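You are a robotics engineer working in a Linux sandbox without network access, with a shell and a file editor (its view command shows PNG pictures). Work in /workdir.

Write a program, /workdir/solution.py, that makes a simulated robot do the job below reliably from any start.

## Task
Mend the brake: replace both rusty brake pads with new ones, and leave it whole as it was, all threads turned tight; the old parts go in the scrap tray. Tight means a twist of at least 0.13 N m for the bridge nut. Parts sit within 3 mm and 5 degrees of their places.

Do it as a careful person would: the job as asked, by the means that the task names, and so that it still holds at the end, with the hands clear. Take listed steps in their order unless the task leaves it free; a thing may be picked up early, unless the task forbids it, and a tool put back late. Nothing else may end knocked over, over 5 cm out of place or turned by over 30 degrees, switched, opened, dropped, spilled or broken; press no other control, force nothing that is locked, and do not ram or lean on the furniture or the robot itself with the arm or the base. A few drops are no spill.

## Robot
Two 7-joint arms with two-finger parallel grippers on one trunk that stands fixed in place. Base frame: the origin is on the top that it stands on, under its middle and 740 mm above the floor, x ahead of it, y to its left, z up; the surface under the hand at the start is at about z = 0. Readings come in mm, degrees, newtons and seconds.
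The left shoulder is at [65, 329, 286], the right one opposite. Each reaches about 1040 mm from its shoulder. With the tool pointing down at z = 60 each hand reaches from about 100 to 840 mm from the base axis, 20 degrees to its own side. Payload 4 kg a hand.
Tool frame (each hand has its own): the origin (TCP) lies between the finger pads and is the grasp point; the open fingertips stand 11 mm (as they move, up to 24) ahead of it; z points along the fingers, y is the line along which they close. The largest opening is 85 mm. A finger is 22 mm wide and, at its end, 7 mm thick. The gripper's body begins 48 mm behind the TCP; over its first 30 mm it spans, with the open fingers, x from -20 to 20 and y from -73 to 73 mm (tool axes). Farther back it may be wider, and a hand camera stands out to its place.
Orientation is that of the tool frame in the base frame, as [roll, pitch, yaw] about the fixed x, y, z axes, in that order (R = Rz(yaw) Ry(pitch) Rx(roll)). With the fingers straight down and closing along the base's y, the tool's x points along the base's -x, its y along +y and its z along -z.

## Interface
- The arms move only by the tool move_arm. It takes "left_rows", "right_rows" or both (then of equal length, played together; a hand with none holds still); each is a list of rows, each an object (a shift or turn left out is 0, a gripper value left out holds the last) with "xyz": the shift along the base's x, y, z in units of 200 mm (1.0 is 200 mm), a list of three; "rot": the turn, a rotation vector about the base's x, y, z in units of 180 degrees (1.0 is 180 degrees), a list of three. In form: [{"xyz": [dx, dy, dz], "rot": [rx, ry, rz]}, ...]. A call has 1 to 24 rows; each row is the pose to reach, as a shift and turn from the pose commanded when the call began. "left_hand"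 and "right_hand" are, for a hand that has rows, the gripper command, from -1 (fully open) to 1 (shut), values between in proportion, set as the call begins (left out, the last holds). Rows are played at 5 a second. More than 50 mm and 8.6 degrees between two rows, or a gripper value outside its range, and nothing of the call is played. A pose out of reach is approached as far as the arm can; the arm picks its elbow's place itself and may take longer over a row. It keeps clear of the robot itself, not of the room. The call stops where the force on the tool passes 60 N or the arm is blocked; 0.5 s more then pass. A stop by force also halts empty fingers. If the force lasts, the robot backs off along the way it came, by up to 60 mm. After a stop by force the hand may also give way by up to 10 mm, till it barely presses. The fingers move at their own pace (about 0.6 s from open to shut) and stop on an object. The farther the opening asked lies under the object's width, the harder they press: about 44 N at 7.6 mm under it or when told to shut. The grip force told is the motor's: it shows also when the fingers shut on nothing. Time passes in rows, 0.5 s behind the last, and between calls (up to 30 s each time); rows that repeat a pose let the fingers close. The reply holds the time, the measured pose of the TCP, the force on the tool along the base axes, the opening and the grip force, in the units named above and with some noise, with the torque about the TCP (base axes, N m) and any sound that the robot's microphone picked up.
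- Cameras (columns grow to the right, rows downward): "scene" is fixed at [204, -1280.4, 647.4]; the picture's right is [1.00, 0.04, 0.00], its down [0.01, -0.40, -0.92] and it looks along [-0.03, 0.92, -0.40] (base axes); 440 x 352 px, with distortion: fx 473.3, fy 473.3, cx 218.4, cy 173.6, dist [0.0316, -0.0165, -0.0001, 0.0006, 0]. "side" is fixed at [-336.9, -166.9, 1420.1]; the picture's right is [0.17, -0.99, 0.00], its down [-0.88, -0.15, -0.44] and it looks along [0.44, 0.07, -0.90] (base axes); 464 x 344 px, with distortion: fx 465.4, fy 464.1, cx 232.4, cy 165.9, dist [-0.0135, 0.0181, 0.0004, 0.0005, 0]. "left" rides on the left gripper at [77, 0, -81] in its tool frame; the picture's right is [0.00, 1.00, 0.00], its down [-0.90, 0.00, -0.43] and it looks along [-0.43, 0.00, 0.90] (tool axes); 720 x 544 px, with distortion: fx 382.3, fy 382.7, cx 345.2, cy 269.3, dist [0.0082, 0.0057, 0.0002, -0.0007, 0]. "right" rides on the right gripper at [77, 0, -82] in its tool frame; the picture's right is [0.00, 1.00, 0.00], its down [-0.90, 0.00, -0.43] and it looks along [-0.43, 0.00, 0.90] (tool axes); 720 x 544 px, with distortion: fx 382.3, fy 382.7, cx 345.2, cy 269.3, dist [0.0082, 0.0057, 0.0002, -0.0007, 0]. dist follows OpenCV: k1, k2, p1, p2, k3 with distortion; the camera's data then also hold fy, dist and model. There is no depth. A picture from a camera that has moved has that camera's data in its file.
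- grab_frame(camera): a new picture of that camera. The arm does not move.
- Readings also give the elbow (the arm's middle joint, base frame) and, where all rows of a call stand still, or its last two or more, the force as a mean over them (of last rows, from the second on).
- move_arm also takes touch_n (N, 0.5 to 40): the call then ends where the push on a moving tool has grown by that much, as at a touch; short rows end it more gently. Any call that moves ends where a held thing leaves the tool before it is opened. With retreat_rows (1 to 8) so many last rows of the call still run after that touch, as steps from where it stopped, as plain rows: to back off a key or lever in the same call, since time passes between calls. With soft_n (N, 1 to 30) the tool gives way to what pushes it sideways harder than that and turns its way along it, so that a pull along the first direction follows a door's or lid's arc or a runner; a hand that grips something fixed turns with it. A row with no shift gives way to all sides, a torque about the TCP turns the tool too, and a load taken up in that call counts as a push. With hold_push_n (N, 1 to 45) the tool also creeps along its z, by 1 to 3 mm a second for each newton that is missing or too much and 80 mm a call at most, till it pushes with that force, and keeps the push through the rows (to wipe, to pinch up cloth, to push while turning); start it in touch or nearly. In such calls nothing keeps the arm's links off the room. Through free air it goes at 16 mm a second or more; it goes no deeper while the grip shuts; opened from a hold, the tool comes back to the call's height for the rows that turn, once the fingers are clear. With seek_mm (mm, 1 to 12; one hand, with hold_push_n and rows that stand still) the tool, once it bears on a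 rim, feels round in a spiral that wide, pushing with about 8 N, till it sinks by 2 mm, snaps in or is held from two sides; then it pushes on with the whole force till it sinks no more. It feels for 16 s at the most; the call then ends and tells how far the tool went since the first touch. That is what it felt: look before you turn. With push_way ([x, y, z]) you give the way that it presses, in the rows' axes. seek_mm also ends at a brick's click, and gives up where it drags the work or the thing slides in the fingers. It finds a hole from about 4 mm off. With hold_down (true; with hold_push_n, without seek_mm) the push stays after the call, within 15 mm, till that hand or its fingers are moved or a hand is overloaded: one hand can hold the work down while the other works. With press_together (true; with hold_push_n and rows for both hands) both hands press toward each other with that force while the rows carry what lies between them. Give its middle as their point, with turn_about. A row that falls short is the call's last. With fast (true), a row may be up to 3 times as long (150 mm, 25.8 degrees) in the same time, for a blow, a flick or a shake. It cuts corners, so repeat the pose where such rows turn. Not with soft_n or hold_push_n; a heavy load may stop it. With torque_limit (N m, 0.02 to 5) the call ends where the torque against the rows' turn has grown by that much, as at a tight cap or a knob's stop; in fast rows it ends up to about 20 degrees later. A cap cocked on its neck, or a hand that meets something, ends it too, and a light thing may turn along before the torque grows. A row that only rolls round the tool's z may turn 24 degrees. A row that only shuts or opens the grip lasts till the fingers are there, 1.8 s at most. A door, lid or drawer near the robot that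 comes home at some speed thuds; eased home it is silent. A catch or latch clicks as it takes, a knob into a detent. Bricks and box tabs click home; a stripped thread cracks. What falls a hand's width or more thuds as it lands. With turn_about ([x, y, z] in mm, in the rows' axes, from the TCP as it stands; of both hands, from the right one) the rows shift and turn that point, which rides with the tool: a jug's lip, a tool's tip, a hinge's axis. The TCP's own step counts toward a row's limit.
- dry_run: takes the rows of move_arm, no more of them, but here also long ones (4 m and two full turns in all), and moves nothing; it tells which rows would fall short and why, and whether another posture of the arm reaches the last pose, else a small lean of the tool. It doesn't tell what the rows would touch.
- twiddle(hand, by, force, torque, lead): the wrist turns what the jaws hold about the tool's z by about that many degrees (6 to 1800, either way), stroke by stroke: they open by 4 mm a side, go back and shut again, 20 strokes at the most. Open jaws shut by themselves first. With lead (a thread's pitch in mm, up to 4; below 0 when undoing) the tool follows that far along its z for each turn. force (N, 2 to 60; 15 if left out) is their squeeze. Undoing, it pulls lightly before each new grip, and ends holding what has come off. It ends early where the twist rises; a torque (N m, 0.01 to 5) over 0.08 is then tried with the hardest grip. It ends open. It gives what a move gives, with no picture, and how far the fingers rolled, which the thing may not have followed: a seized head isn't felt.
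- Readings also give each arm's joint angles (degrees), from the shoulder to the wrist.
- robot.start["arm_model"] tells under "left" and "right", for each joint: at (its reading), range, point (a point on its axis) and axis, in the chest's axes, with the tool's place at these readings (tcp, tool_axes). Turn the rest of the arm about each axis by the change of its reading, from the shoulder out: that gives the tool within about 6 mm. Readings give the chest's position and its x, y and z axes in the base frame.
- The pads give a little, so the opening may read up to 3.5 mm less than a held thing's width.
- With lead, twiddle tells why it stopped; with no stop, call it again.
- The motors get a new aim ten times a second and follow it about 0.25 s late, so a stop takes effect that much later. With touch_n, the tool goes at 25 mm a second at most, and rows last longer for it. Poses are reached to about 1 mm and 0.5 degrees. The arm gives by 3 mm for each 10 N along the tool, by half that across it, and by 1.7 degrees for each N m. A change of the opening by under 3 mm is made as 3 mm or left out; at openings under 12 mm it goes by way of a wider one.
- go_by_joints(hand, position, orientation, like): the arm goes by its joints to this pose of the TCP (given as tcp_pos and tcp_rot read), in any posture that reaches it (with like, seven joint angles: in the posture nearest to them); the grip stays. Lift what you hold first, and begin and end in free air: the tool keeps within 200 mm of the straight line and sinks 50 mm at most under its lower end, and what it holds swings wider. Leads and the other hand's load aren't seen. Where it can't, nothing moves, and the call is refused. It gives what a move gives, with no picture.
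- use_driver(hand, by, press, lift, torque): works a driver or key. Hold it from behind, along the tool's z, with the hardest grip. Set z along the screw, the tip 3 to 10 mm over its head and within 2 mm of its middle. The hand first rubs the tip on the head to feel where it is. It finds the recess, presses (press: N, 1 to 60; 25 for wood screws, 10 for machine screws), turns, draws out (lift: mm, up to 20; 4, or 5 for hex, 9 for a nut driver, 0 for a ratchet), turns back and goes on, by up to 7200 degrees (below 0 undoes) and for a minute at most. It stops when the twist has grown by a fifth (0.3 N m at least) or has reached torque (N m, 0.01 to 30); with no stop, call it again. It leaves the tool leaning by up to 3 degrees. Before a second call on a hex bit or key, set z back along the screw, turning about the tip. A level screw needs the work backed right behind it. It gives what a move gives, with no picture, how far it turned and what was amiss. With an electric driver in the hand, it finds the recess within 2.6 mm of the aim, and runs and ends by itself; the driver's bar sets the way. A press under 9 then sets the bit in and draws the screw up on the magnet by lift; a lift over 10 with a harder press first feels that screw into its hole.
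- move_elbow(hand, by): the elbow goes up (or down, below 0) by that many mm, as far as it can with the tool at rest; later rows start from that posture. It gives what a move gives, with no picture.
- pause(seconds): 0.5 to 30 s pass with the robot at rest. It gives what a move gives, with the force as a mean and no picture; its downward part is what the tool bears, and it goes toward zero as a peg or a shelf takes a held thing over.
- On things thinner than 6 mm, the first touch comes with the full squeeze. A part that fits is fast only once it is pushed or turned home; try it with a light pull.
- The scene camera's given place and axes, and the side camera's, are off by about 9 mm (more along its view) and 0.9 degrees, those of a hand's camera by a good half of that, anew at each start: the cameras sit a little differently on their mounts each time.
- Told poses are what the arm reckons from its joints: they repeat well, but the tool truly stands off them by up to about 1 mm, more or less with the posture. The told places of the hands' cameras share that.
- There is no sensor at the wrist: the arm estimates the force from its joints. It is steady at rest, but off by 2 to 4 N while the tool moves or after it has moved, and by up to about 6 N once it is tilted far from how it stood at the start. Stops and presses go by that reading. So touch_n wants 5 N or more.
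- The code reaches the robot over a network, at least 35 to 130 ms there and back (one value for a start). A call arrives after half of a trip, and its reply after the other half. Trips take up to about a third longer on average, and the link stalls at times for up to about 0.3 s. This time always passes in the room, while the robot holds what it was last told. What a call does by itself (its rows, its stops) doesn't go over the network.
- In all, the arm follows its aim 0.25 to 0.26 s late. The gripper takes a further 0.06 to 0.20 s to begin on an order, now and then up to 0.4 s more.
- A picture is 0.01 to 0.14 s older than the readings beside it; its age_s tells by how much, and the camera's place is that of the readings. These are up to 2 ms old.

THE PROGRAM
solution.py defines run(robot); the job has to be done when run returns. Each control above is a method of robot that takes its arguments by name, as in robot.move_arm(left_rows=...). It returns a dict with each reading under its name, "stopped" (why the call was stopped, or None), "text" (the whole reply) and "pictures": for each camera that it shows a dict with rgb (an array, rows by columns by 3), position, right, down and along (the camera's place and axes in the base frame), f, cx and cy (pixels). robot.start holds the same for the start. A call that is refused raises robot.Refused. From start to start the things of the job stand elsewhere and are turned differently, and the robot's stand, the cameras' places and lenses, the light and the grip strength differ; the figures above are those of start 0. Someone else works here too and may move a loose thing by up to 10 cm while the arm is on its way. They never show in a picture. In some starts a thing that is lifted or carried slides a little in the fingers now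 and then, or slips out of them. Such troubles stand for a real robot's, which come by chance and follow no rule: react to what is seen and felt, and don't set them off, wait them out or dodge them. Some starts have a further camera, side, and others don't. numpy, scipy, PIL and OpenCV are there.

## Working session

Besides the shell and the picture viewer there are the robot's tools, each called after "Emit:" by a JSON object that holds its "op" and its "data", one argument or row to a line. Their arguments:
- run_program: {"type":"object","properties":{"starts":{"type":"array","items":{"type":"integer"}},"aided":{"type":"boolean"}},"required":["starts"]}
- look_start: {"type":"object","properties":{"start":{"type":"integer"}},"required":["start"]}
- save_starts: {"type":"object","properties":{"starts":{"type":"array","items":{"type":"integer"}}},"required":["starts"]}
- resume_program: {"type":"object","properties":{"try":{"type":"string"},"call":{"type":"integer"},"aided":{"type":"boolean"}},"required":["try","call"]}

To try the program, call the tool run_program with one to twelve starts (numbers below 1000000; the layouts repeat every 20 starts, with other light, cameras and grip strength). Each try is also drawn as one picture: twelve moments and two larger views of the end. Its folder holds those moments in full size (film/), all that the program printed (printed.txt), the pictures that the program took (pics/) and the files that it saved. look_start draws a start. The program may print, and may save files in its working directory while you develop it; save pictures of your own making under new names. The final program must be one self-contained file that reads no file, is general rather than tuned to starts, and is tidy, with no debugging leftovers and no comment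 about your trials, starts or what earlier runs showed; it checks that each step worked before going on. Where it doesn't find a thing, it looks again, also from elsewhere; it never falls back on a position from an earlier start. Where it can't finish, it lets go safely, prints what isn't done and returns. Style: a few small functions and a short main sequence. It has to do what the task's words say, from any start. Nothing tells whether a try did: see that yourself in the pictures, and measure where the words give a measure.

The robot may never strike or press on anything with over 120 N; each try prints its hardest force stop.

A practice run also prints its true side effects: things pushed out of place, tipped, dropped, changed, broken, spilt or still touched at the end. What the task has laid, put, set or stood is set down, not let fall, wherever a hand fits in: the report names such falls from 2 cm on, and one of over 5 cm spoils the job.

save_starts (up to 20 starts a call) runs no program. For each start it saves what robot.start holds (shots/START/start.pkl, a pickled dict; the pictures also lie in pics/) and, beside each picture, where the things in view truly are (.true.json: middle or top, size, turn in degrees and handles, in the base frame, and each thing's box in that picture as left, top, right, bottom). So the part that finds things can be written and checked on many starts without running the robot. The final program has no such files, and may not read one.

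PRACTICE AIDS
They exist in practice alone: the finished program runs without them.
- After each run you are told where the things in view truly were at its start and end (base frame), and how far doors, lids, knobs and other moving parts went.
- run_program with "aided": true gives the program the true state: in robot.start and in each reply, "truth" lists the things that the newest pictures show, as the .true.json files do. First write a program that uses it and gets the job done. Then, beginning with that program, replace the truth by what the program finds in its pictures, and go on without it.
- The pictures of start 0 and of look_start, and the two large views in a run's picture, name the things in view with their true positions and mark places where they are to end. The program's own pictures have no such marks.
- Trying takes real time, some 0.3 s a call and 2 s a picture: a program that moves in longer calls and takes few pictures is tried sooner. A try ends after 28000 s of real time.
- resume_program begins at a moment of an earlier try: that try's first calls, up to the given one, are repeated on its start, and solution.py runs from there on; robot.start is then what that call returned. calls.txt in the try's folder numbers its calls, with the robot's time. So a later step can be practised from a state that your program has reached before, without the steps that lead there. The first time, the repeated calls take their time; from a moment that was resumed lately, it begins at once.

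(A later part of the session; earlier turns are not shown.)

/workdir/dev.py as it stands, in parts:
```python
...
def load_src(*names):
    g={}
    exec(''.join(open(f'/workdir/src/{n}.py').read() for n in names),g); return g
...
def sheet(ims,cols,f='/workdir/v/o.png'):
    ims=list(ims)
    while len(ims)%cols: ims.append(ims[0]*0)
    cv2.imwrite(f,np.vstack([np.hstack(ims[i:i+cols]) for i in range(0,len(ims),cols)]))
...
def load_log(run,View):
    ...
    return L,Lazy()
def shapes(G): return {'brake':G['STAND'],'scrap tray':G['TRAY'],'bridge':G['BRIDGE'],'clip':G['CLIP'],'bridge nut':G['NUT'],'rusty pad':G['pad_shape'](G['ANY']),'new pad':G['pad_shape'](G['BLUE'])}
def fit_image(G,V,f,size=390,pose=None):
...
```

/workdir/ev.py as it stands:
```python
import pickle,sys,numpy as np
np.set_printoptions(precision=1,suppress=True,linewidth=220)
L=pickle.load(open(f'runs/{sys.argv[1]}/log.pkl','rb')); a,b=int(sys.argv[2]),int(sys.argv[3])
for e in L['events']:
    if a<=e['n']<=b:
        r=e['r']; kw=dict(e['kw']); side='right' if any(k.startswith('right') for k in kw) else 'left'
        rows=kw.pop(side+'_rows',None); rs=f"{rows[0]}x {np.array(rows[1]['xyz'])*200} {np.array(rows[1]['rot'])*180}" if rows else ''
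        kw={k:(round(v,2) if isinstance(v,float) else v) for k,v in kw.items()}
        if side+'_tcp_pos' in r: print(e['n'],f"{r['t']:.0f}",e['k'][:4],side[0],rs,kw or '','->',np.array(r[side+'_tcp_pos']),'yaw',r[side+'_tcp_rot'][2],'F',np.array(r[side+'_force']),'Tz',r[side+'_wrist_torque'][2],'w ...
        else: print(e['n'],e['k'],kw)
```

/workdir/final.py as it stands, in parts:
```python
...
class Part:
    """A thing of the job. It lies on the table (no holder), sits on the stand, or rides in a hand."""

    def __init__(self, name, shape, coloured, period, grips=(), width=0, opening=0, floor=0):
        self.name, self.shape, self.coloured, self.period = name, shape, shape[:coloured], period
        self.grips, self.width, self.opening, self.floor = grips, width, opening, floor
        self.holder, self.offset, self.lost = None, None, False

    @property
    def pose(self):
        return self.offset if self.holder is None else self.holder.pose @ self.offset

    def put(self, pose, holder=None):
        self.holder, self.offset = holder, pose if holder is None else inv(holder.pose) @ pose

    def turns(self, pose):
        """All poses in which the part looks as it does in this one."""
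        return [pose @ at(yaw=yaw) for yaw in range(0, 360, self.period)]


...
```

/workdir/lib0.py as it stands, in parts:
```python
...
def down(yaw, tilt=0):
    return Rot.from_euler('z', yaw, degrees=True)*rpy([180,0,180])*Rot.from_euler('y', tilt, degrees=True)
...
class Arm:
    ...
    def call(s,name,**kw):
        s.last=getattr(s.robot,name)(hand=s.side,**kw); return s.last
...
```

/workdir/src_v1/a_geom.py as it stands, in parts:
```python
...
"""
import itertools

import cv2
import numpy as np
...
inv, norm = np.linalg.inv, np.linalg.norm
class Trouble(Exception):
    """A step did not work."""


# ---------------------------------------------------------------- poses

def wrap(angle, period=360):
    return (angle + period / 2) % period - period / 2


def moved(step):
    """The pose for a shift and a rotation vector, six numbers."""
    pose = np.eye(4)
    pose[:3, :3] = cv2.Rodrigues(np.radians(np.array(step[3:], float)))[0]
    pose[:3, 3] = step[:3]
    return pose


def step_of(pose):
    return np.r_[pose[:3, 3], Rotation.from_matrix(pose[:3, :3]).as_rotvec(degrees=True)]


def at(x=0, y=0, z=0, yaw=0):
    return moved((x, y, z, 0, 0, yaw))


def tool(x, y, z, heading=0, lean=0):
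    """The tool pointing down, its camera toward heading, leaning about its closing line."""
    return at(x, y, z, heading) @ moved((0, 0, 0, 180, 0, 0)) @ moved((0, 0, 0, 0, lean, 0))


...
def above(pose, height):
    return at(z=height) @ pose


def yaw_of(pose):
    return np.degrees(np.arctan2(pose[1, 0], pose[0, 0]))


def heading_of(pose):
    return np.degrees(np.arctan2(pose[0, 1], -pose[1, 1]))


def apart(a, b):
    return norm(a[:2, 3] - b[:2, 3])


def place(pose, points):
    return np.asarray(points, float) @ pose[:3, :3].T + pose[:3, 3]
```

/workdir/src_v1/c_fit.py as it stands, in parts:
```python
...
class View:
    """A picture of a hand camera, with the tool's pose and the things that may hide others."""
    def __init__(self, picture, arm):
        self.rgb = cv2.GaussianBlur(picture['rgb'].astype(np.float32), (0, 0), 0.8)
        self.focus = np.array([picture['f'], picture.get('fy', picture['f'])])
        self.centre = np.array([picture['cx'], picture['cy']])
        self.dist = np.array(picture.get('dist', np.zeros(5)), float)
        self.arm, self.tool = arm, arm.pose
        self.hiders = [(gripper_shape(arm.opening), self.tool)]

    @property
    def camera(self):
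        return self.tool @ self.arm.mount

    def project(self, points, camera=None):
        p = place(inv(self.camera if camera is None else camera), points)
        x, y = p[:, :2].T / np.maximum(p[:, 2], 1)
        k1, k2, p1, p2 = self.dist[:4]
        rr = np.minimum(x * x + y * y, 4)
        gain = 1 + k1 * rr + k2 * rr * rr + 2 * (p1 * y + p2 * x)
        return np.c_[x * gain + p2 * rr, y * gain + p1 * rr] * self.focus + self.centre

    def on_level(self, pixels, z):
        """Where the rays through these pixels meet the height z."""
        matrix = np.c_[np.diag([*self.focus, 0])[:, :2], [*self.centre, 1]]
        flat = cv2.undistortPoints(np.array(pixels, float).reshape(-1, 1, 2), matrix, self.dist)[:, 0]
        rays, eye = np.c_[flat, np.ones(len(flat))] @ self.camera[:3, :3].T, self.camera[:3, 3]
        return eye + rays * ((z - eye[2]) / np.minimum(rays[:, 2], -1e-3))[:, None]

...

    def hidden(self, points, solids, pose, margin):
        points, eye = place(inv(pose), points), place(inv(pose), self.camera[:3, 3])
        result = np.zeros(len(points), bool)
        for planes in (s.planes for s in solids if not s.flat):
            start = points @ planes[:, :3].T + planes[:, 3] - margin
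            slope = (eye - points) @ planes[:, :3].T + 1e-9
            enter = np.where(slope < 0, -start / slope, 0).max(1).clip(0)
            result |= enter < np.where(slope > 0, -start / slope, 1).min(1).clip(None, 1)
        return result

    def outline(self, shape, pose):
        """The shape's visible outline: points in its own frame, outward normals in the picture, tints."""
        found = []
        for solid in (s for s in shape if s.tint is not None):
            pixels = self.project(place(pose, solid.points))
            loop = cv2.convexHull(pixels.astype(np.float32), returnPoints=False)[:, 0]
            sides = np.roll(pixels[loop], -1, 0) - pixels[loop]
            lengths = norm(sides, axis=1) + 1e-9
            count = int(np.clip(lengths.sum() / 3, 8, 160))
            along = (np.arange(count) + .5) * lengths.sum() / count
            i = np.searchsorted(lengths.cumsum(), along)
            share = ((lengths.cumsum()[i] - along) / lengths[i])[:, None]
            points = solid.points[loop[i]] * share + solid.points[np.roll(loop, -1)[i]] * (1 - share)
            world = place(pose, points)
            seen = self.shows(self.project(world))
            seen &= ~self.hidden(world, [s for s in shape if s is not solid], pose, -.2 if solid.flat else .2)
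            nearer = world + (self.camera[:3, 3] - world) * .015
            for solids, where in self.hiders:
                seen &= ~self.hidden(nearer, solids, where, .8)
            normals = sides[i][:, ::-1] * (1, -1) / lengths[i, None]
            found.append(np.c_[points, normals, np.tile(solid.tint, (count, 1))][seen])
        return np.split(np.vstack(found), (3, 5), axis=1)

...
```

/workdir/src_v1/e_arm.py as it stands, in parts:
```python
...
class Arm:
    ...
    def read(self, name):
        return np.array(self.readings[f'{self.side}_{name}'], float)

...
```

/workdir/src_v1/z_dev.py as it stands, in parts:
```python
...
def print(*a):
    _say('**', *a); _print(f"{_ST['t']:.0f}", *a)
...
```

View /workdir/v/o.png

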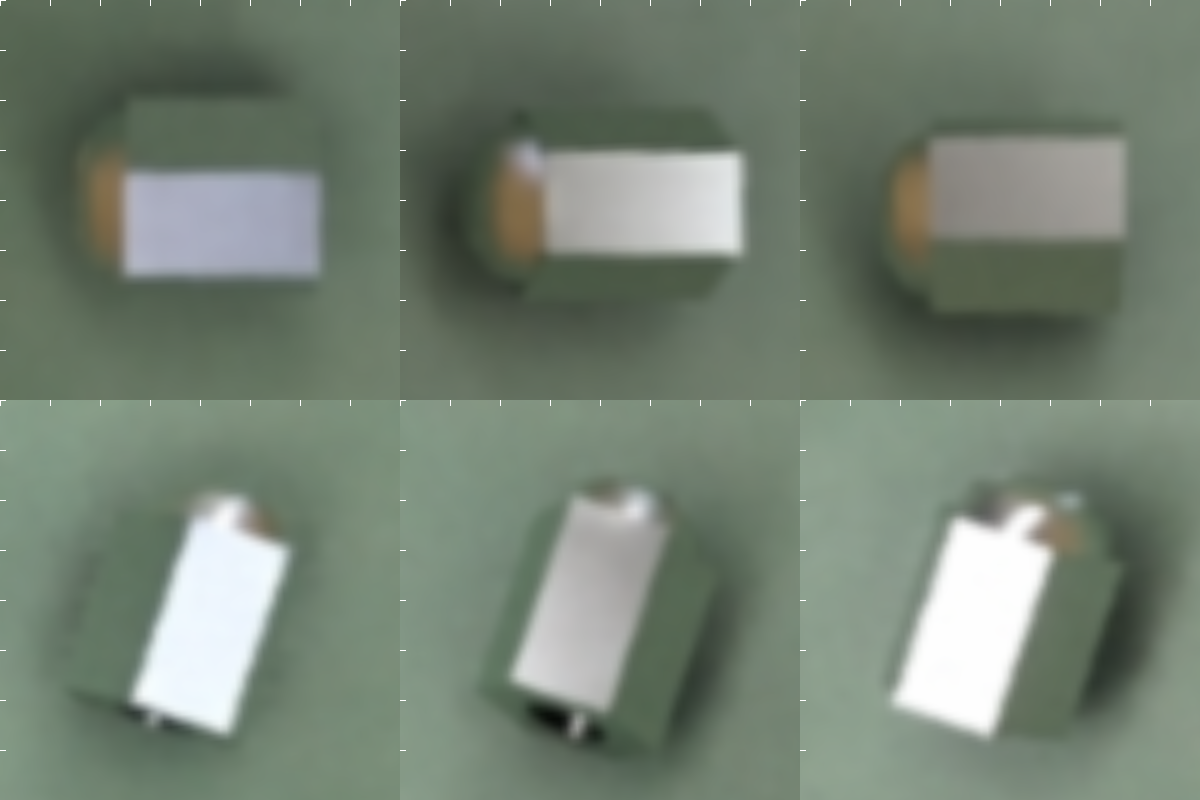

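```bash
cd /workdir && python3 - <<'E'
s=open('src/a_geom.py').read()
s=s.replace("import itertools\n","import itertools\nfrom collections import namedtuple\n")
s=s.replace('''    """A step did not work."""
''','''    """A step did not work."""


class Missing(Trouble):
    """A thing was sought everywhere in vain."""
''')
s=s.replace('''def apart(a, b):''','''def lean_of(pose):
    return np.degrees(np.arccos(min(1, abs(pose[2, 2]))))


def apart(a, b):''')
open('src/a_geom.py','w').write(s)
E
cat > src/b_shapes.py <<'E'


# ---------------------------------------------------------------- shapes

TINTS = {'red': (1, -.5, -.5), 'blue': (-.8, 0, .8), 'yellow': (.4, .4, -.8),
         'black': (-.4, -.4, -.4), 'not red': (-1, .5, .5)}


class Solid:
    """A convex piece. If it is drawn, its outline is sought where its tint falls off, or else at any edge."""

    def __init__(self, points, colour=None, drawn=True):
        self.points, self.colour, self.drawn = np.array(points, float), colour, drawn
        self.tint = TINTS.get(colour, (0, 0, 0))
        self.flat = np.ptp(self.points, axis=0).min() == 0
        self.planes = None if self.flat else np.unique(ConvexHull(self.points).equations.round(4), axis=0)

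    def holds_any(self, points):
        return not self.flat and (points @ self.planes[:, :3].T + self.planes[:, 3] < -1).all(1).any()


def box(xs, ys, zs):
    return list(itertools.product(xs, ys, zs))


def ring(radius, z, x=0, y=0, sides=20):
    return [(x + radius * np.cos(a), y + radius * np.sin(a), z) for a in np.arange(sides) * 2 * np.pi / sides]


def corners(shape):
    return np.vstack([solid.points for solid in shape])


def gripper_shape(opening):
    w = opening / 2
    tip = np.sqrt(57.15 ** 2 - (w - 5) ** 2) - 32.1
    return [Solid(np.array(points) * (1, side, 1)) for side in (-1, 1) for points in (
        box((-11, 11), (w, w + 7), (tip, tip - 38)) + box((-8, 8), [w + 16], (tip - 8, tip - 38)),
        box((-14, 14), (w + 2, w + 25), [tip - 33]) + box((-20, 20), (5, 75), [-60]))]


def hand_points(opening):
    """Points all over the fingers, the camera and the wrist."""
    pieces = [solid.points for solid in gripper_shape(opening)]
    pieces += [box((55, 100), (-25, 25), (-115, -70)), box((-45, 45), (-60, 60), (-360, -85))]
    return np.vstack([np.linspace(a, b, 4) for piece in pieces for a, b in itertools.combinations(piece, 2)])


def pad_shape(colour):
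    return [Solid(box((-30, 30), (-7, -2), (0, 40)), colour), Solid(box((-12, 12), (-7, -2), (40, 68)), colour),
            Solid(box((-27, 27), (-2, 7), (2, 38)))]


STUDS = (-47, 47)
STAND = [Solid(box((-61.5, 61.5), (-41.3, 41.3), (104, 153.8)), 'red'),
         Solid(box((-30.8, 30.8), (-19.6, 19.6), [154]), 'not red'),
         Solid(box((-110.2, 110.2), (-70.2, 80.2), (0, 7.5)), 'black'),
         Solid(box((-41, 41), (42, 56), (0, 140)), 'black', drawn=False),
         Solid(box((-72, 72), (-5, 5), (25, 125)), 'steel', drawn=False),
         *[Solid(ring(7, 7, x, 46, 8) + ring(7, 14, x, 46, 8), 'steel', drawn=False) for x in (-56, 56)],
         *[Solid(ring(4, 154, x) + ring(4, 179, x) + ring(3.3, 180, x), 'steel') for x in STUDS]]
BRIDGE = [Solid(box((-62, 62), (-11, 11), (0, 12)), 'black'), *[Solid(ring(5, 12, x)) for x in STUDS]]
CLIP = [Solid(box((-78, 78), (-10, 10), (0, 2)), 'steel'),
        *[Solid(box((s * 76, s * 78), (-10, 10), (0, 20)), 'steel') for s in (-1, 1)],
        *[Solid(ring(5, 2, x)) for x in STUDS]]
NUT = [Solid(ring(9.9, 19, sides=6)), Solid(ring(9.9, 0, sides=6) + ring(9.9, 19, sides=6)),
       Solid(box((-4.95, 4.95), [8.6], (0, 19)), 'steel'),
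       Solid(ring(7, 19, sides=12) + ring(5.5, 22, sides=12) + ring(2, 24, sides=12), 'steel', drawn=False)]
TRAY = [Solid([p for x, y, _ in box((-75, 75), (-55, 55), [0])
               for p in ring(10, 35, x, y, 8) + ring(5, 0, x, y, 8)], 'yellow')]
TRAY_WALLS = [Solid(box(xs, ys, (0, 35))) for s in (-1, 1)
              for xs, ys in (((s * 79, s * 85), (-65, 65)), ((-85, 85), (s * 59, s * 65)))]

NUT_SEATS = [at(x, 0, 168) for x in STUDS]
PAD_SEATS = [at(0, -12, 111), at(0, 12, 111, 180)]
CLIP_SEAT, BRIDGE_SEAT = at(z=154), at(z=156)
THREAD = 7.5
FLOORS = (0, 4, 8, 22, 154)


# ---------------------------------------------------------------- parts, and the ways to hold them

Hold = namedtuple('Hold', 'pose width')
Rest = namedtuple('Rest', 'pose period holds')
ACROSS, ALONG = (0, 180), (90, 270)
LEANS, SLANTS = (0, -15, 15, -30, 30), (0, -20, 20, -40, 40, -50, 50)
PLAY = 12


def holds(x, y, floor, width, headings, leans=(0,)):
    """Tool poses with the fingertips at x and y and their lowest corner at the height floor."""
    return [Hold(tool(x, y, floor + 11 * (np.cos(slant) + abs(np.sin(slant))), heading, lean) @ at(z=-13), width)
            for heading in headings for lean, slant in zip(leans, np.radians(leans))]


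class Part:
    """A thing of the job. It lies on the table (no holder), sits on the stand, or rides in a hand.

    Its rests are the ways in which it can lie, upright first. Each is given by its roll, the turn
    after which it looks the same again, and the holds that take it there.
    """

    def __init__(self, name, colour, shape, *rests, body=None):
        self.name, self.colour, self.shape, self.body = name, colour, shape, body or shape
        self.holder, self.offset, self.seat, self.known, self.rests = None, None, None, False, []
        for roll, period, grips in rests:
            pose = moved((0, 0, 0, roll, 0, 0))
            _, ys, zs = place(pose, corners(shape[:3])).T
            pose = at(0, -(ys.min() + ys.max()) / 2 * (roll != 0), -zs.min()) @ pose
            self.rests.append(Rest(pose, period, [Hold(inv(pose) @ hold.pose, hold.width) for hold in grips]))

    @property
    def pose(self):
        return self.offset if self.holder is None else self.holder.pose @ self.offset

    def put(self, pose, holder=None):
        self.holder, self.offset, self.known = holder, pose if holder is None else inv(holder.pose) @ pose, True

    def lose(self):
        self.put(self.pose)
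        self.known = False

    def rest_of(self, pose):
        return max(self.rests, key=lambda rest: rest.pose[2, :3] @ pose[2, :3])

    @property
    def rest(self):
        return self.rest_of(self.pose)

    @property
    def upright(self):
        return self.rest is self.rests[0]

    def base(self, pose):
        """The level frame right under the part in this pose."""
        under = pose @ inv(self.rest_of(pose).pose)
        return at(*under[:3, 3], yaw_of(under))

    def turns(self, pose):
        """All poses in which the upright part looks as it does in this one."""
        return [pose @ at(yaw=yaw) for yaw in range(0, 360, self.rests[0].period)]


def make_nut():
    lying = holds(0, -8, 2, 19.8, ALONG, SLANTS) + holds(0, -2.5, 2, 24, ACROSS, LEANS)
    return Part('bridge nut', 'steel', NUT, (0, 60, holds(0, 0, 3.5, 17, range(0, 360, 60))), (90, 360, lying))


def make_bridge():
    return Part('bridge', 'black', BRIDGE, (0, 180, holds(-27, 0, 2, 22, [0]) + holds(27, 0, 2, 22, [180])),
                (90, 180, holds(0, 0, 4, 12, ACROSS)))


def make_clip():
    return Part('clip', 'steel', CLIP, (0, 180, holds(-74, 0, 1.3, 20, [0]) + holds(74, 0, 1.3, 20, [180])),
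                (90, 360, holds(0, 9, 4, 2, ACROSS)), (180, 180, holds(0, 0, 8, 20, ACROSS)))


def make_pad(name, colour):
    standing = holds(0, -4.5, 47, 5, ACROSS, LEANS) + holds(0, -4.5, 47, 24, ALONG, LEANS)
    return Part(name, colour, pad_shape(colour), (0, 360, standing),
                (90, 360, holds(0, -26, 1.2, 24, ALONG, SLANTS)), (-90, 360, holds(0, 26, 2, 24, ALONG, SLANTS)))
E
python3 - <<'E'
s=open('/workdir/src/c_fit.py').read()
s=s.replace("for solid in (s for s in shape if s.tint is not None):","for solid in (s for s in shape if s.drawn):")
s=s.replace("""        self.hiders = [(gripper_shape(arm.opening), self.tool)]
""","""        self.hiders, self.masks = [(gripper_shape(arm.opening), self.tool)], None
""")
s=s.replace('''    def hidden(self, points''','''    def mask(self, colour):
        self.masks = self.masks or colour_masks(self.rgb)
        return self.masks[colour]

    def hidden(self, points''')
open('/workdir/src/c_fit.py','w').write(s)
E
cat > src/d_find.py <<'E'


# ---------------------------------------------------------------- finding things by their colour

def colour_masks(rgb):
    """The pixels of each colour. Green is the table's; steel is grey that stands out from what is round it."""
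    rgb = cv2.GaussianBlur(rgb, (0, 0), 1) + 2
    around = cv2.medianBlur(rgb.clip(1, 255).astype(np.uint8), 71).astype(np.float32)
    r, g, b = np.moveaxis(rgb / rgb[..., 1:2], -1, 0)
    light, gain = rgb[..., 1], rgb[..., 1] / around[..., 1]
    greenish = (r < .96) & (b < .98) & (light > 50)
    table = np.median(np.dstack([r, light, b])[greenish], 0) if greenish.sum() > 500 else (.86, 125, .85)
    redder, bluer = r - table[0], b - table[2]
    green = (.7 * redder + .3 * bluer < .075) & (np.abs(.3 * redder - .7 * bluer) < .15) & (light > 25)
    unlike = np.abs(r - around[..., 0] / around[..., 1]) > .07
    return {'green': green,
            'red': (r > 1.6) & (np.abs(1 - b) < .13 * r) & (r * light > 45),
            'rust': (r > 1.27) & (r < 1.8) & (b > .64) & (b < .88),
            'blue': (r < .76 * b) & (b > 1.18) & (b * light > 35),
            'yellow': (b < .47) & (r < 1.67) & (light > 45),
            'black': ~green & (r < 1.25) & (light < .55 * table[1]),
            'steel': ~green & (r < 1.35) & (b > .6) & (b < 1.3) & ((gain > 1.3) | unlike & (gain > .7))}


def paint(canvas, polygons, value):
    for pixels in polygons:
        cv2.fillConvexPoly(canvas, cv2.convexHull((pixels * 16).astype(np.int32)), value, shift=4)
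    return canvas


def stencil(view, part, pose, scale):
    """Weights that reward a part's colour on it and punish it round it, and their corner in the scaled picture."""
    eye = place(inv(pose), view.camera[:3, 3])
    solids = sorted(part.shape, key=lambda solid: -norm(solid.points.mean(0) - eye))
    hulls = [view.project(place(pose, solid.points)) * scale for solid in solids]
    own = np.vstack([hull for hull, solid in zip(hulls, solids) if solid.colour == part.colour])
    corner = np.floor(own.min(0)) - 6
    inside = np.zeros((own.max(0) - corner + 7).astype(int).clip(13, 200)[::-1], np.float32)
    for hull, solid in zip(hulls, solids):
        paint(inside, [hull - corner], int(solid.colour == part.colour))
    rim = cv2.dilate(inside, np.ones((9, 9))) - cv2.dilate(inside, np.ones((3, 3)))
    return inside / max(inside.sum(), 1) - rim / max(rim.sum(), 1), corner.astype(int)


def patches(view, colour):
    """The mask of a colour, undecided on known things of that colour; the size and middle of each patch in it."""
    known = paint(np.zeros(view.rgb.shape[:2], np.uint8), [
        view.project(place(pose, solid.points)) for index, (shape, pose) in enumerate(view.hiders)
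        for solid in shape if index == 0 or solid.colour == colour], 1)
    mask = np.where(cv2.dilate(known, np.ones((3, 3))), .5, view.mask(colour)).astype(np.float32)
    joined = cv2.morphologyEx((mask == 1).astype(np.uint8), cv2.MORPH_CLOSE, np.ones((3, 3)))
    _, _, stats, centres = cv2.connectedComponentsWithStats(joined)
    return mask, stats[1:], centres[1:]


def guesses(view, part, floor, wanted):
    """Rough poses of a part on a floor with their scores, one for each rest and each patch at a wanted place."""
    mask, stats, centres = patches(view, part.colour)
    points = corners([solid for solid in part.shape if solid.colour == part.colour])
    middle, size, found = (points.min(0) + points.max(0)) / 2, np.ptp(points, axis=0).max(), []
    for rest, (stat, centre) in itertools.product(part.rests, zip(stats, centres)):
        level = floor + place(rest.pose, middle)[2]
        spot = view.on_level([centre], level)[0]
        span = size * view.focus[0] / norm(spot - view.camera[:3, 3])
        if not .3 < stat[2:4].max() / span < 3 or stat[4] < max(20, span ** 2 / 100) or not wanted(spot):
            continue
        scale = min(1, 80 / span)
        small = np.pad(cv2.resize(mask, None, fx=scale, fy=scale, interpolation=cv2.INTER_AREA), 400,
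                       constant_values=.5)
        reach, tried = int(span * scale * .6), []
        for yaw in range(0, rest.period, 10 if size < 100 else 5):
            turn = at(z=floor, yaw=yaw) @ rest.pose
            pose = at(*(spot - place(turn, middle))[:2]) @ turn
            weights, corner = stencil(view, part, pose, scale)
            left, top = (corner + 400 - reach).clip(0, np.array(small.shape[::-1]) - 300)
            area = small[top:top + weights.shape[0] + 2 * reach, left:left + weights.shape[1] + 2 * reach]
            _, score, _, offset = cv2.minMaxLoc(cv2.matchTemplate(area, weights, cv2.TM_CCORR))
            pixel = centre + (np.array(offset) - reach) / scale
            tried.append((score, at(*(view.on_level([pixel], level)[0] - spot)[:2]) @ pose))
        found.append(max(tried, key=lambda t: t[0]))
    return found


def cover(view, part, pose):
    """How well the part's colour in the picture agrees with this pose, from -1 to 1."""
    weights, corner = stencil(view, part, pose, 1)
    size = np.array(weights.shape[::-1])
    middle = tuple(corner + (size - 1) / 2)
    return (weights * cv2.getRectSubPix(patches(view, part.colour)[0], tuple(size), middle)).sum()
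E
cat > t11.py <<'E'
from dev import *
G=load_src('a_geom','b_shapes','c_fit','d_find')
ims=[]
for run,n in (('014_start14',217),('014_start13',286),('014_start15',324),('014_start14',314)):
    L,V=load_log(run,G['View']); v=V[n]; im=np.zeros((544,720,3),np.uint8)+70
    for c,bgr in (('green',(0,110,0)),('black',(0,0,0)),('steel',(255,255,255)),('red',(0,0,255)),('rust',(0,120,200)),('blue',(255,60,0)),('yellow',(0,255,255))): im[v.mask(c)]=bgr
    ims.append(cv2.resize(im,(600,453),interpolation=cv2.INTER_AREA))
sheet(ims,2)
E
python3 t11.py
```

```text
(no output)
```

View /workdir/v/o.png

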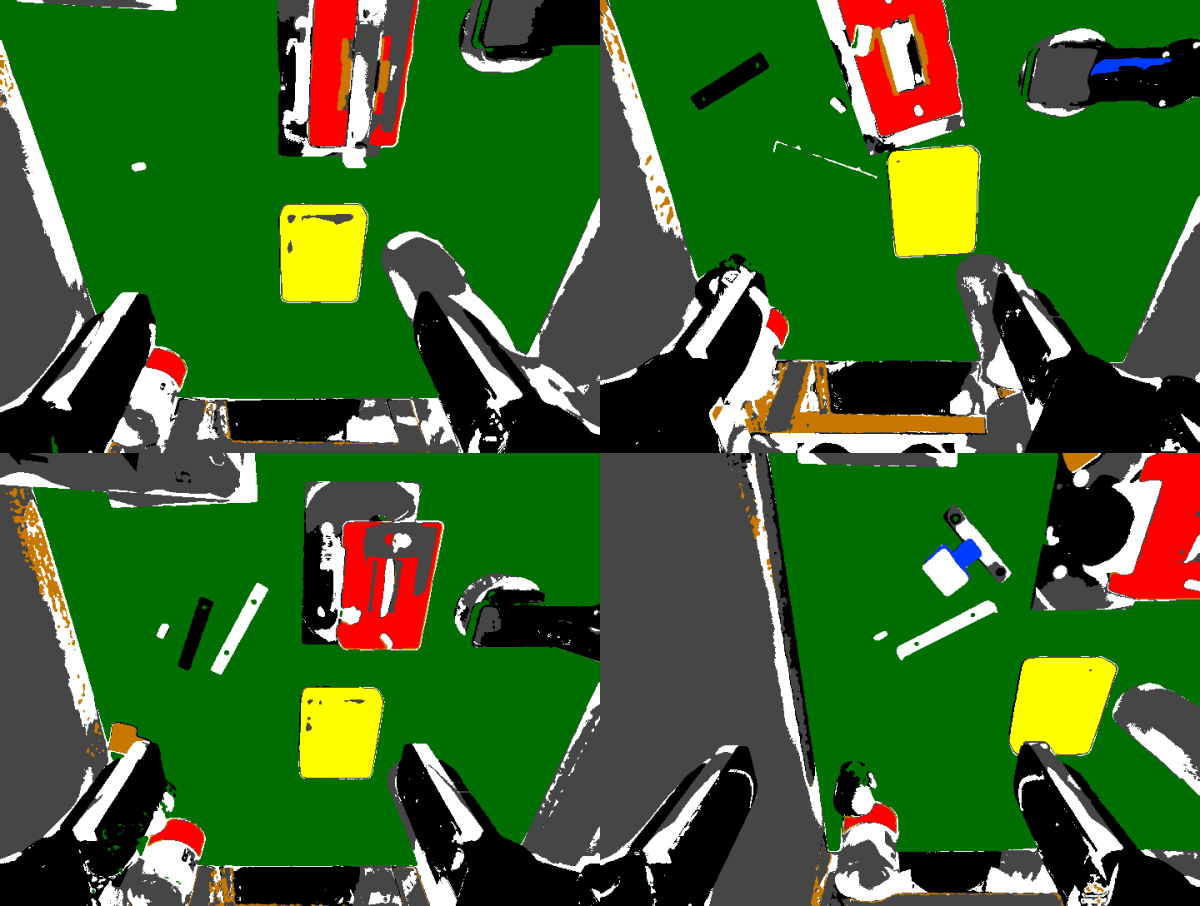

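```bash
cd /workdir && python3 - <<'E'
s=open('src/d_find.py').read()
s=s.replace("(r > 1.6) & (np.abs","(r > 1.47) & (np.abs").replace("light < .55 * table[1]","light < .85 * table[1]").replace("cv2.MORPH_CLOSE, np.ones((3, 3))","cv2.MORPH_CLOSE, np.ones((5, 5))")
open('src/d_find.py','w').write(s)
E
cat > src/e_arm.py <<'E'


# ---------------------------------------------------------------- moving an arm

CROSSING = 235


class Arm:
    def __init__(self, robot, side, readings):
        self.robot, self.side, self.readings = robot, side, readings
        self.sign = 1 if side == 'left' else -1
        self.shoulder = np.add(readings['arm_model'][side]['point'][1], readings['chest position'])
        picture, camera = readings['pictures'][side], np.eye(4)
        camera[:3] = np.column_stack([picture[key] for key in ('right', 'down', 'along', 'position')])
        self.mount = inv(self.pose) @ moved(step_of(camera))
        self.calibrated, self.resting, self.load = False, False, None

    def read(self, name):
        return np.array(self.readings[f'{self.side}_{name}'], float)

    @property
    def pose(self):
        turn = Rotation.from_euler('xyz', self.read('tcp_rot'), degrees=True).as_rotvec(degrees=True)
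        return moved(np.r_[self.read('tcp_pos'), turn])

    @property
    def opening(self):
        return float(self.read('gripper_width'))

    def look(self):
        return View(self.robot.grab_frame(camera=self.side)['pictures'][self.side], self)

    def bearing(self, pose):
        x, y = place(pose, WRIST)[:2] - self.shoulder[:2]
        return np.degrees(np.arctan2(y, x))

    def twist(self, pose):
        """How far the wrist is rolled from the middle of its range in this pose."""
        return wrap(heading_of(pose) - self.bearing(pose))

    def strain(self, pose):
        """How awkward a pose is for this arm; infinite where it is out of reach."""
        wrist, twist = place(pose, WRIST) - self.shoulder, abs(self.twist(pose))
        to_other = norm(place(pose, WRIST)[:2] - self.shoulder[:2] * (1, -1))
        if not 245 < norm(wrist) < 728 or norm(wrist[:2]) < 150 or to_other < 130:
            return np.inf
        cramped = max(0, 270 - norm(wrist[:2])) + max(0, 220 - to_other)
        return max(0, norm(wrist) - 690) + cramped + max(twist / 20, twist - 115)

    def path(self, goals, stride=48, swing=8.2):
        """Poses along straight lines through the goals, turning the way that the wrist has room for."""
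        start, poses = self.pose, []
        rolled = -self.sign * self.read('joint angles')[6]
        twist = rolled + wrap(self.twist(start) - rolled)
        for goal in goals:
            turn = wrap(heading_of(goal) - heading_of(start))
            twist += turn - wrap(self.bearing(goal) - self.bearing(start))
            if abs(twist) > 185 and (abs(turn) > 35 or apart(goal, start) > 60):
                turn, twist = turn - 360 * np.sign(twist), twist - 360 * np.sign(twist)
            shift, lean = goal[:3, 3] - start[:3, 3], step_of(at(yaw=-turn) @ goal @ inv(start))[3:]
            count = int(max(norm(shift) / stride, np.hypot(turn, norm(lean)) / swing)) + 1
            for share in np.arange(1, count + 1) / count:
                poses.append(at(yaw=turn * share) @ moved(np.r_[0, 0, 0, lean * share]) @ start)
                poses[-1][:3, 3] = start[:3, 3] + shift * share
            start = goal
        return poses

    def steps_to(self, poses):
        here = self.pose
        return [np.r_[pose[:3, 3] - here[:3, 3], step_of(pose @ inv(here))[3:]] for pose in poses]

    def rows(self, steps):
        return {f'{self.side}_rows': [{'xyz': (s[:3] / 200).tolist(), 'rot': (s[3:] / 180).tolist()} for s in steps]}

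    def play(self, steps, opening=None, **limits):
        """Play one call. Tells whether it was stopped; raises if the load is lost."""
        if opening is not None:
            limits[f'{self.side}_hand'] = float(np.clip(1 - 2 * opening / 85, -1, 1))
        width = self.opening
        try:
            self.readings.update(self.robot.move_arm(**self.rows(steps), **limits))
        except self.robot.Refused as refusal:
            raise Trouble(f'a move was refused: {refusal}')
        stopped = self.readings['stopped']
        if self.load and (self.opening < width / 2 or 'left the tool' in (stopped or '')):
            part, self.load = self.load, None
            part.lose()
            raise Trouble(f'the {part.name} slipped out of the fingers')
        return bool(stopped)

    def reaches(self, goals):
        rows = self.rows(self.steps_to(self.path(goals, 400, 60)))
        try:
            return 'every row is in reach' in self.robot.dry_run(**rows)['text']
        except self.robot.Refused:
            return False

    def go(self, *goals, opening=None, slack=4):
        poses = self.path(goals)
        while poses:
            now, poses = poses[:21], poses[21:]
            stopped = self.play(self.steps_to(now), opening)
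            miss = self.steps_to(now[-1:])[0]
            if stopped and slack < 10 or norm(miss[:3]) > slack or norm(miss[3:]) > slack:
                raise Trouble(f'the {self.side} arm did not get to {now[-1][:3, 3].round()}')

    def clear(self, pose, load=()):
        """This pose, raised where need be till the fingers and these points in them pass over all on the table."""
        lowest = place(pose, [(0, 0, 25), *load])[:, 2].min()
        return above(pose, max(0, CROSSING - lowest))

    def route(self, start, goal, load=()):
        """Up, across and down."""
        if apart(start, goal) < 15:
            return [goal]
        raised = [(self.clear(pose, load), pose) for pose in (start, goal)]
        return [high for high, pose in raised if high[2, 3] > pose[2, 3] + 2] + [goal]

    @property
    def load_points(self):
        return place(self.load.offset, corners(self.load.shape)) if self.load else ()

    def travel(self, goal, opening=None):
        self.go(*self.route(self.pose, goal, self.load_points), opening=opening)

    def shift(self, rise=0., turn=0., stride=45, wait=0, hold=0, **options):
        """Move along and about the vertical, standing still for some rows before or after."""
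        count = int(max(abs(rise) / stride, abs(turn) / 23.5)) + 1
        shares = [0] * wait + list(np.arange(1, count + 1) / count) + [1] * hold
        return self.play([share * np.array([0, 0, rise, 0, 0, turn]) for share in shares], **options)

    def feel_to(self, height, force, stride=4):
        """Move up or down to this height of the TCP, or till something stops it twice. Gives the way left."""
        for _ in range(5):
            before = self.pose[2, 3]
            self.shift(height - before, stride=max(stride, abs(height - before) / 23), touch_n=force)
            if abs(self.pose[2, 3] - height) < 1.5 or abs(self.pose[2, 3] - before) < 1:
                break
        return abs(height - self.pose[2, 3])

    def grip(self, opening):
        self.shift(opening=opening)
        return self.opening

    def rise(self, height):
        if self.pose[2, 3] < height - 2:
            self.go(above(self.pose, height - self.pose[2, 3]), slack=60)

    def unwind(self):
        """Go by the joints to a plain posture, high over the table."""
        self.rise(380)
        try:
            self.readings.update(self.robot.go_by_joints(
                hand=self.side, position=[330, self.sign * 60, 440], orientation=[180, 0, -self.sign * 45],
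                like=[45, 10, 0, 70, 0, 100, 0]))
        except self.robot.Refused as refusal:
            print(refusal)

    def fold(self, resting):
        """Swing the hand over its own shoulder, out of the other arm's way or back to the table."""
        way = [tool(x, self.sign * y, 460, self.sign * 40) for x, y in ((290, 220), (130, 400), (-150, 640))]
        if resting and not self.resting:
            self.rise(400)
            self.go(at(*way[0][:3, 3] - self.pose[:3, 3]) @ self.pose, *way, slack=200)
        elif self.resting and not resting:
            self.go(*way[1::-1], slack=200)
        self.resting = resting
E
sed -i "s/^STUDS = (-47, 47)/WRIST = (0, 0, -309)\nSTUDS = (-47, 47)/" src/b_shapes.py
python3 - <<'E'
import pickle,numpy as np
for s in range(20):
    d=pickle.load(open(f'/workdir/shots/{s}/start.pkl','rb'))
    print(s,d['left_tcp_pos'],d['right_tcp_pos'],d['right_tcp_rot'],d['right_joint angles'])
E
python3 ev.py 014_start17 1 5; python3 ev.py 014_start15 1 5
```

```text
0 [394.4, 373.8, 418.3] [375.4, -20.8, 399.4] [180.0, 0.0, 179.9] [44.6, 17.8, 0.6, 68.1, -0.2, 94.1, 135.9]
1 [453.8, -74.4, 398.4] [334.4, -482.8, 388.6] [-179.9, 0.1, -180.0] [-29.1, -0.1, 0.2, 91.7, 0.0, 88.3, -150.7]
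2 [403.1, 364.7, 384.3] [375.7, 22.6, 319.6] [180.0, 0.0, -180.0] [47.9, 22.6, -0.1, 75.7, 0.0, 81.7, 132.0]
3 [389.0, 245.2, 368.1] [373.5, -35.4, 318.8] [179.9, -0.1, 180.0] [38.3, 17.1, -6.5, 84.0, 1.8, 79.0, 135.2]
4 [376.2, 9.3, 443.3] [348.6, -299.5, 376.7] [-179.9, 0.0, -179.9] [113.2, -35.4, 61.0, 98.2, 30.9, 99.4, 128.2]
5 [303.5, 222.1, 443.2] [366.5, -83.7, 421.5] [180.0, 0.0, -180.0] [38.0, 11.1, -0.8, 73.0, 0.1, 95.8, 141.3]
6 [452.9, 79.0, 386.7] [333.3, -174.5, 422.8] [180.0, 0.0, -180.0] [27.8, 0.2, -1.5, 85.1, 0.0, 94.7, 150.6]
7 [411.5, 355.1, 398.8] [375.5, -26.0, 410.6] [-180.0, 0.0, 179.9] [44.1, 17.4, 0.5, 66.7, -0.2, 95.9, 136.3]
8 [381.8, 386.7, 425.8] [376.3, 10.4, 348.5] [-180.0, 0.0, 179.9] [48.5, 21.0, 2.3, 72.7, -0.8, 86.3, 133.6]
9 [375.9, 1.6, 449.3] [286.5, -242.7, 442.1] [-180.0, 0.0, -180.0] [86.8, -17.4, 44.2, 91.1, 12.2, 101.3, 138.6]
10 [357.4, 290.5, 375.5] [458.2, -33.6, 372.5] [179.9, 0.1, 179.9] [33.9, 25.8, -4.8, 61.2, 2.1, 93.0, 141.8]
11 [458.9, -28.6, 403.8] [338.1, -311.8, 415.3] [180.0, 0.1, 179.9] [107.9, -32.6, 57.6, 92.6, 28.1, 104.4, 132.7]
12 [449.4, 96.5, 318.9] [460.0, -289.1, 346.5] [180.0, 0.0, 179.9] [-42.4, 33.1, -83.5, 83.5, 32.9, 91.9, 141.3]
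13 [456.5, -56.1, 399.4] [404.5, -498.7, 351.9] [180.0, 0.0, 179.9] [1.1, 10.3, 33.7, 88.2, -5.7, 83.2, -147.2]
14 [454.3, 366.8, 406.0] [374.8, -32.6, 441.2] [179.9, 0.0, 179.9] [55.2, 17.4, 18.9, 61.6, -5.8, 101.8, 141.7]
15 [365.1, 88.9, 341.0] [327.6, -185.5, 400.7] [180.0, 0.0, -179.9] [30.2, -1.4, 2.0, 90.8, 0.0, 90.7, 151.9]
16 [373.0, 49.6, 448.7] [391.1, -243.9, 373.4] [179.9, 0.2, 179.8] [-48.0, 21.8, -87.9, 88.8, 21.8, 90.1, 140.3]
17 [537.8, 79.0, 346.7] [467.4, -277.8, 358.9] [180.0, 0.0, 179.9] [-38.2, 30.4, -77.5, 80.0, 29.7, 92.4, 143.9]
18 [471.4, 413.4, 339.4] [373.5, -46.2, 319.3] [179.9, 0.0, -180.0] [36.0, 16.2, -8.1, 85.3, 2.3, 78.6, 135.8]
19 [543.2, 18.7, 340.8] [366.6, -278.1, 398.9] [-180.0, 0.1, -180.0] [118.5, -32.1, 66.2, 91.6, 29.7, 100.9, 130.1]
1 1 move r 1x [ 0.   0.  41.1] [-0.  0.  0.]  -> [ 467.6 -277.5  399.8] yaw 179.9 F [ 0.3  1.2 -0.3] Tz 0.09 w 85.2 
2 6 move r 21x [-177.6   57.5   60.2] [   0.     0.1 -130.3]  -> [ 290.4 -219.7  460.1] yaw 49.4 F [-1.2  0.2 -0.5] Tz 0.13 w 85.2 
3 11 move r 21x [-300.4 -300.3   -0.1] [ -0.    0.1 -89.4]  -> [  43.  -476.   458.1] yaw -40.0 F [2.3 3.  0.9] Tz 0.28 w 85.2 
1 5 move r 21x [-37.6 -34.5  59.3] [  -0.    -0.  -154.9]  -> [ 290.4 -220.   459.6] yaw 25.1 F [-0.3  0.   0.4] Tz -0.25 w 85.3 
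2 10 move r 21x [-405.4 -390.     0.4] [ -0.1  -0.1 -65.1]  -> [-114.5 -610.4  460.6] yaw -40.0 F [ 0.4 -0.8  0.5] Tz -0.13 w 85.3 
3 12 move r 1x [-35.5 -29.6  -0.6] [0.2 0.1 0. ]  -> [-151.2 -639.7  460.4] yaw -39.9 F [ 1.3 -0.2  0.4] Tz -0.21 w 85.3 
4 13 move l 1x [ 0.  0. 39.] [0. 0. 0.]  -> [365.6  88.9 380. ] yaw 179.9 F [-0.9  0.8 -1.2] Tz -0.04 w 85.3 
5 20 go_b l  {'hand': 'left', 'position': [330, 60, 440], 'orientation': [180, 0, -45], 'like': [45, 10, 0, 70, 0, 100, 0]} -> [330.   60.3 439.9] yaw -45.0 F [ 0.4  0.4 -0.4] Tz -0.04 w 85.3 
```

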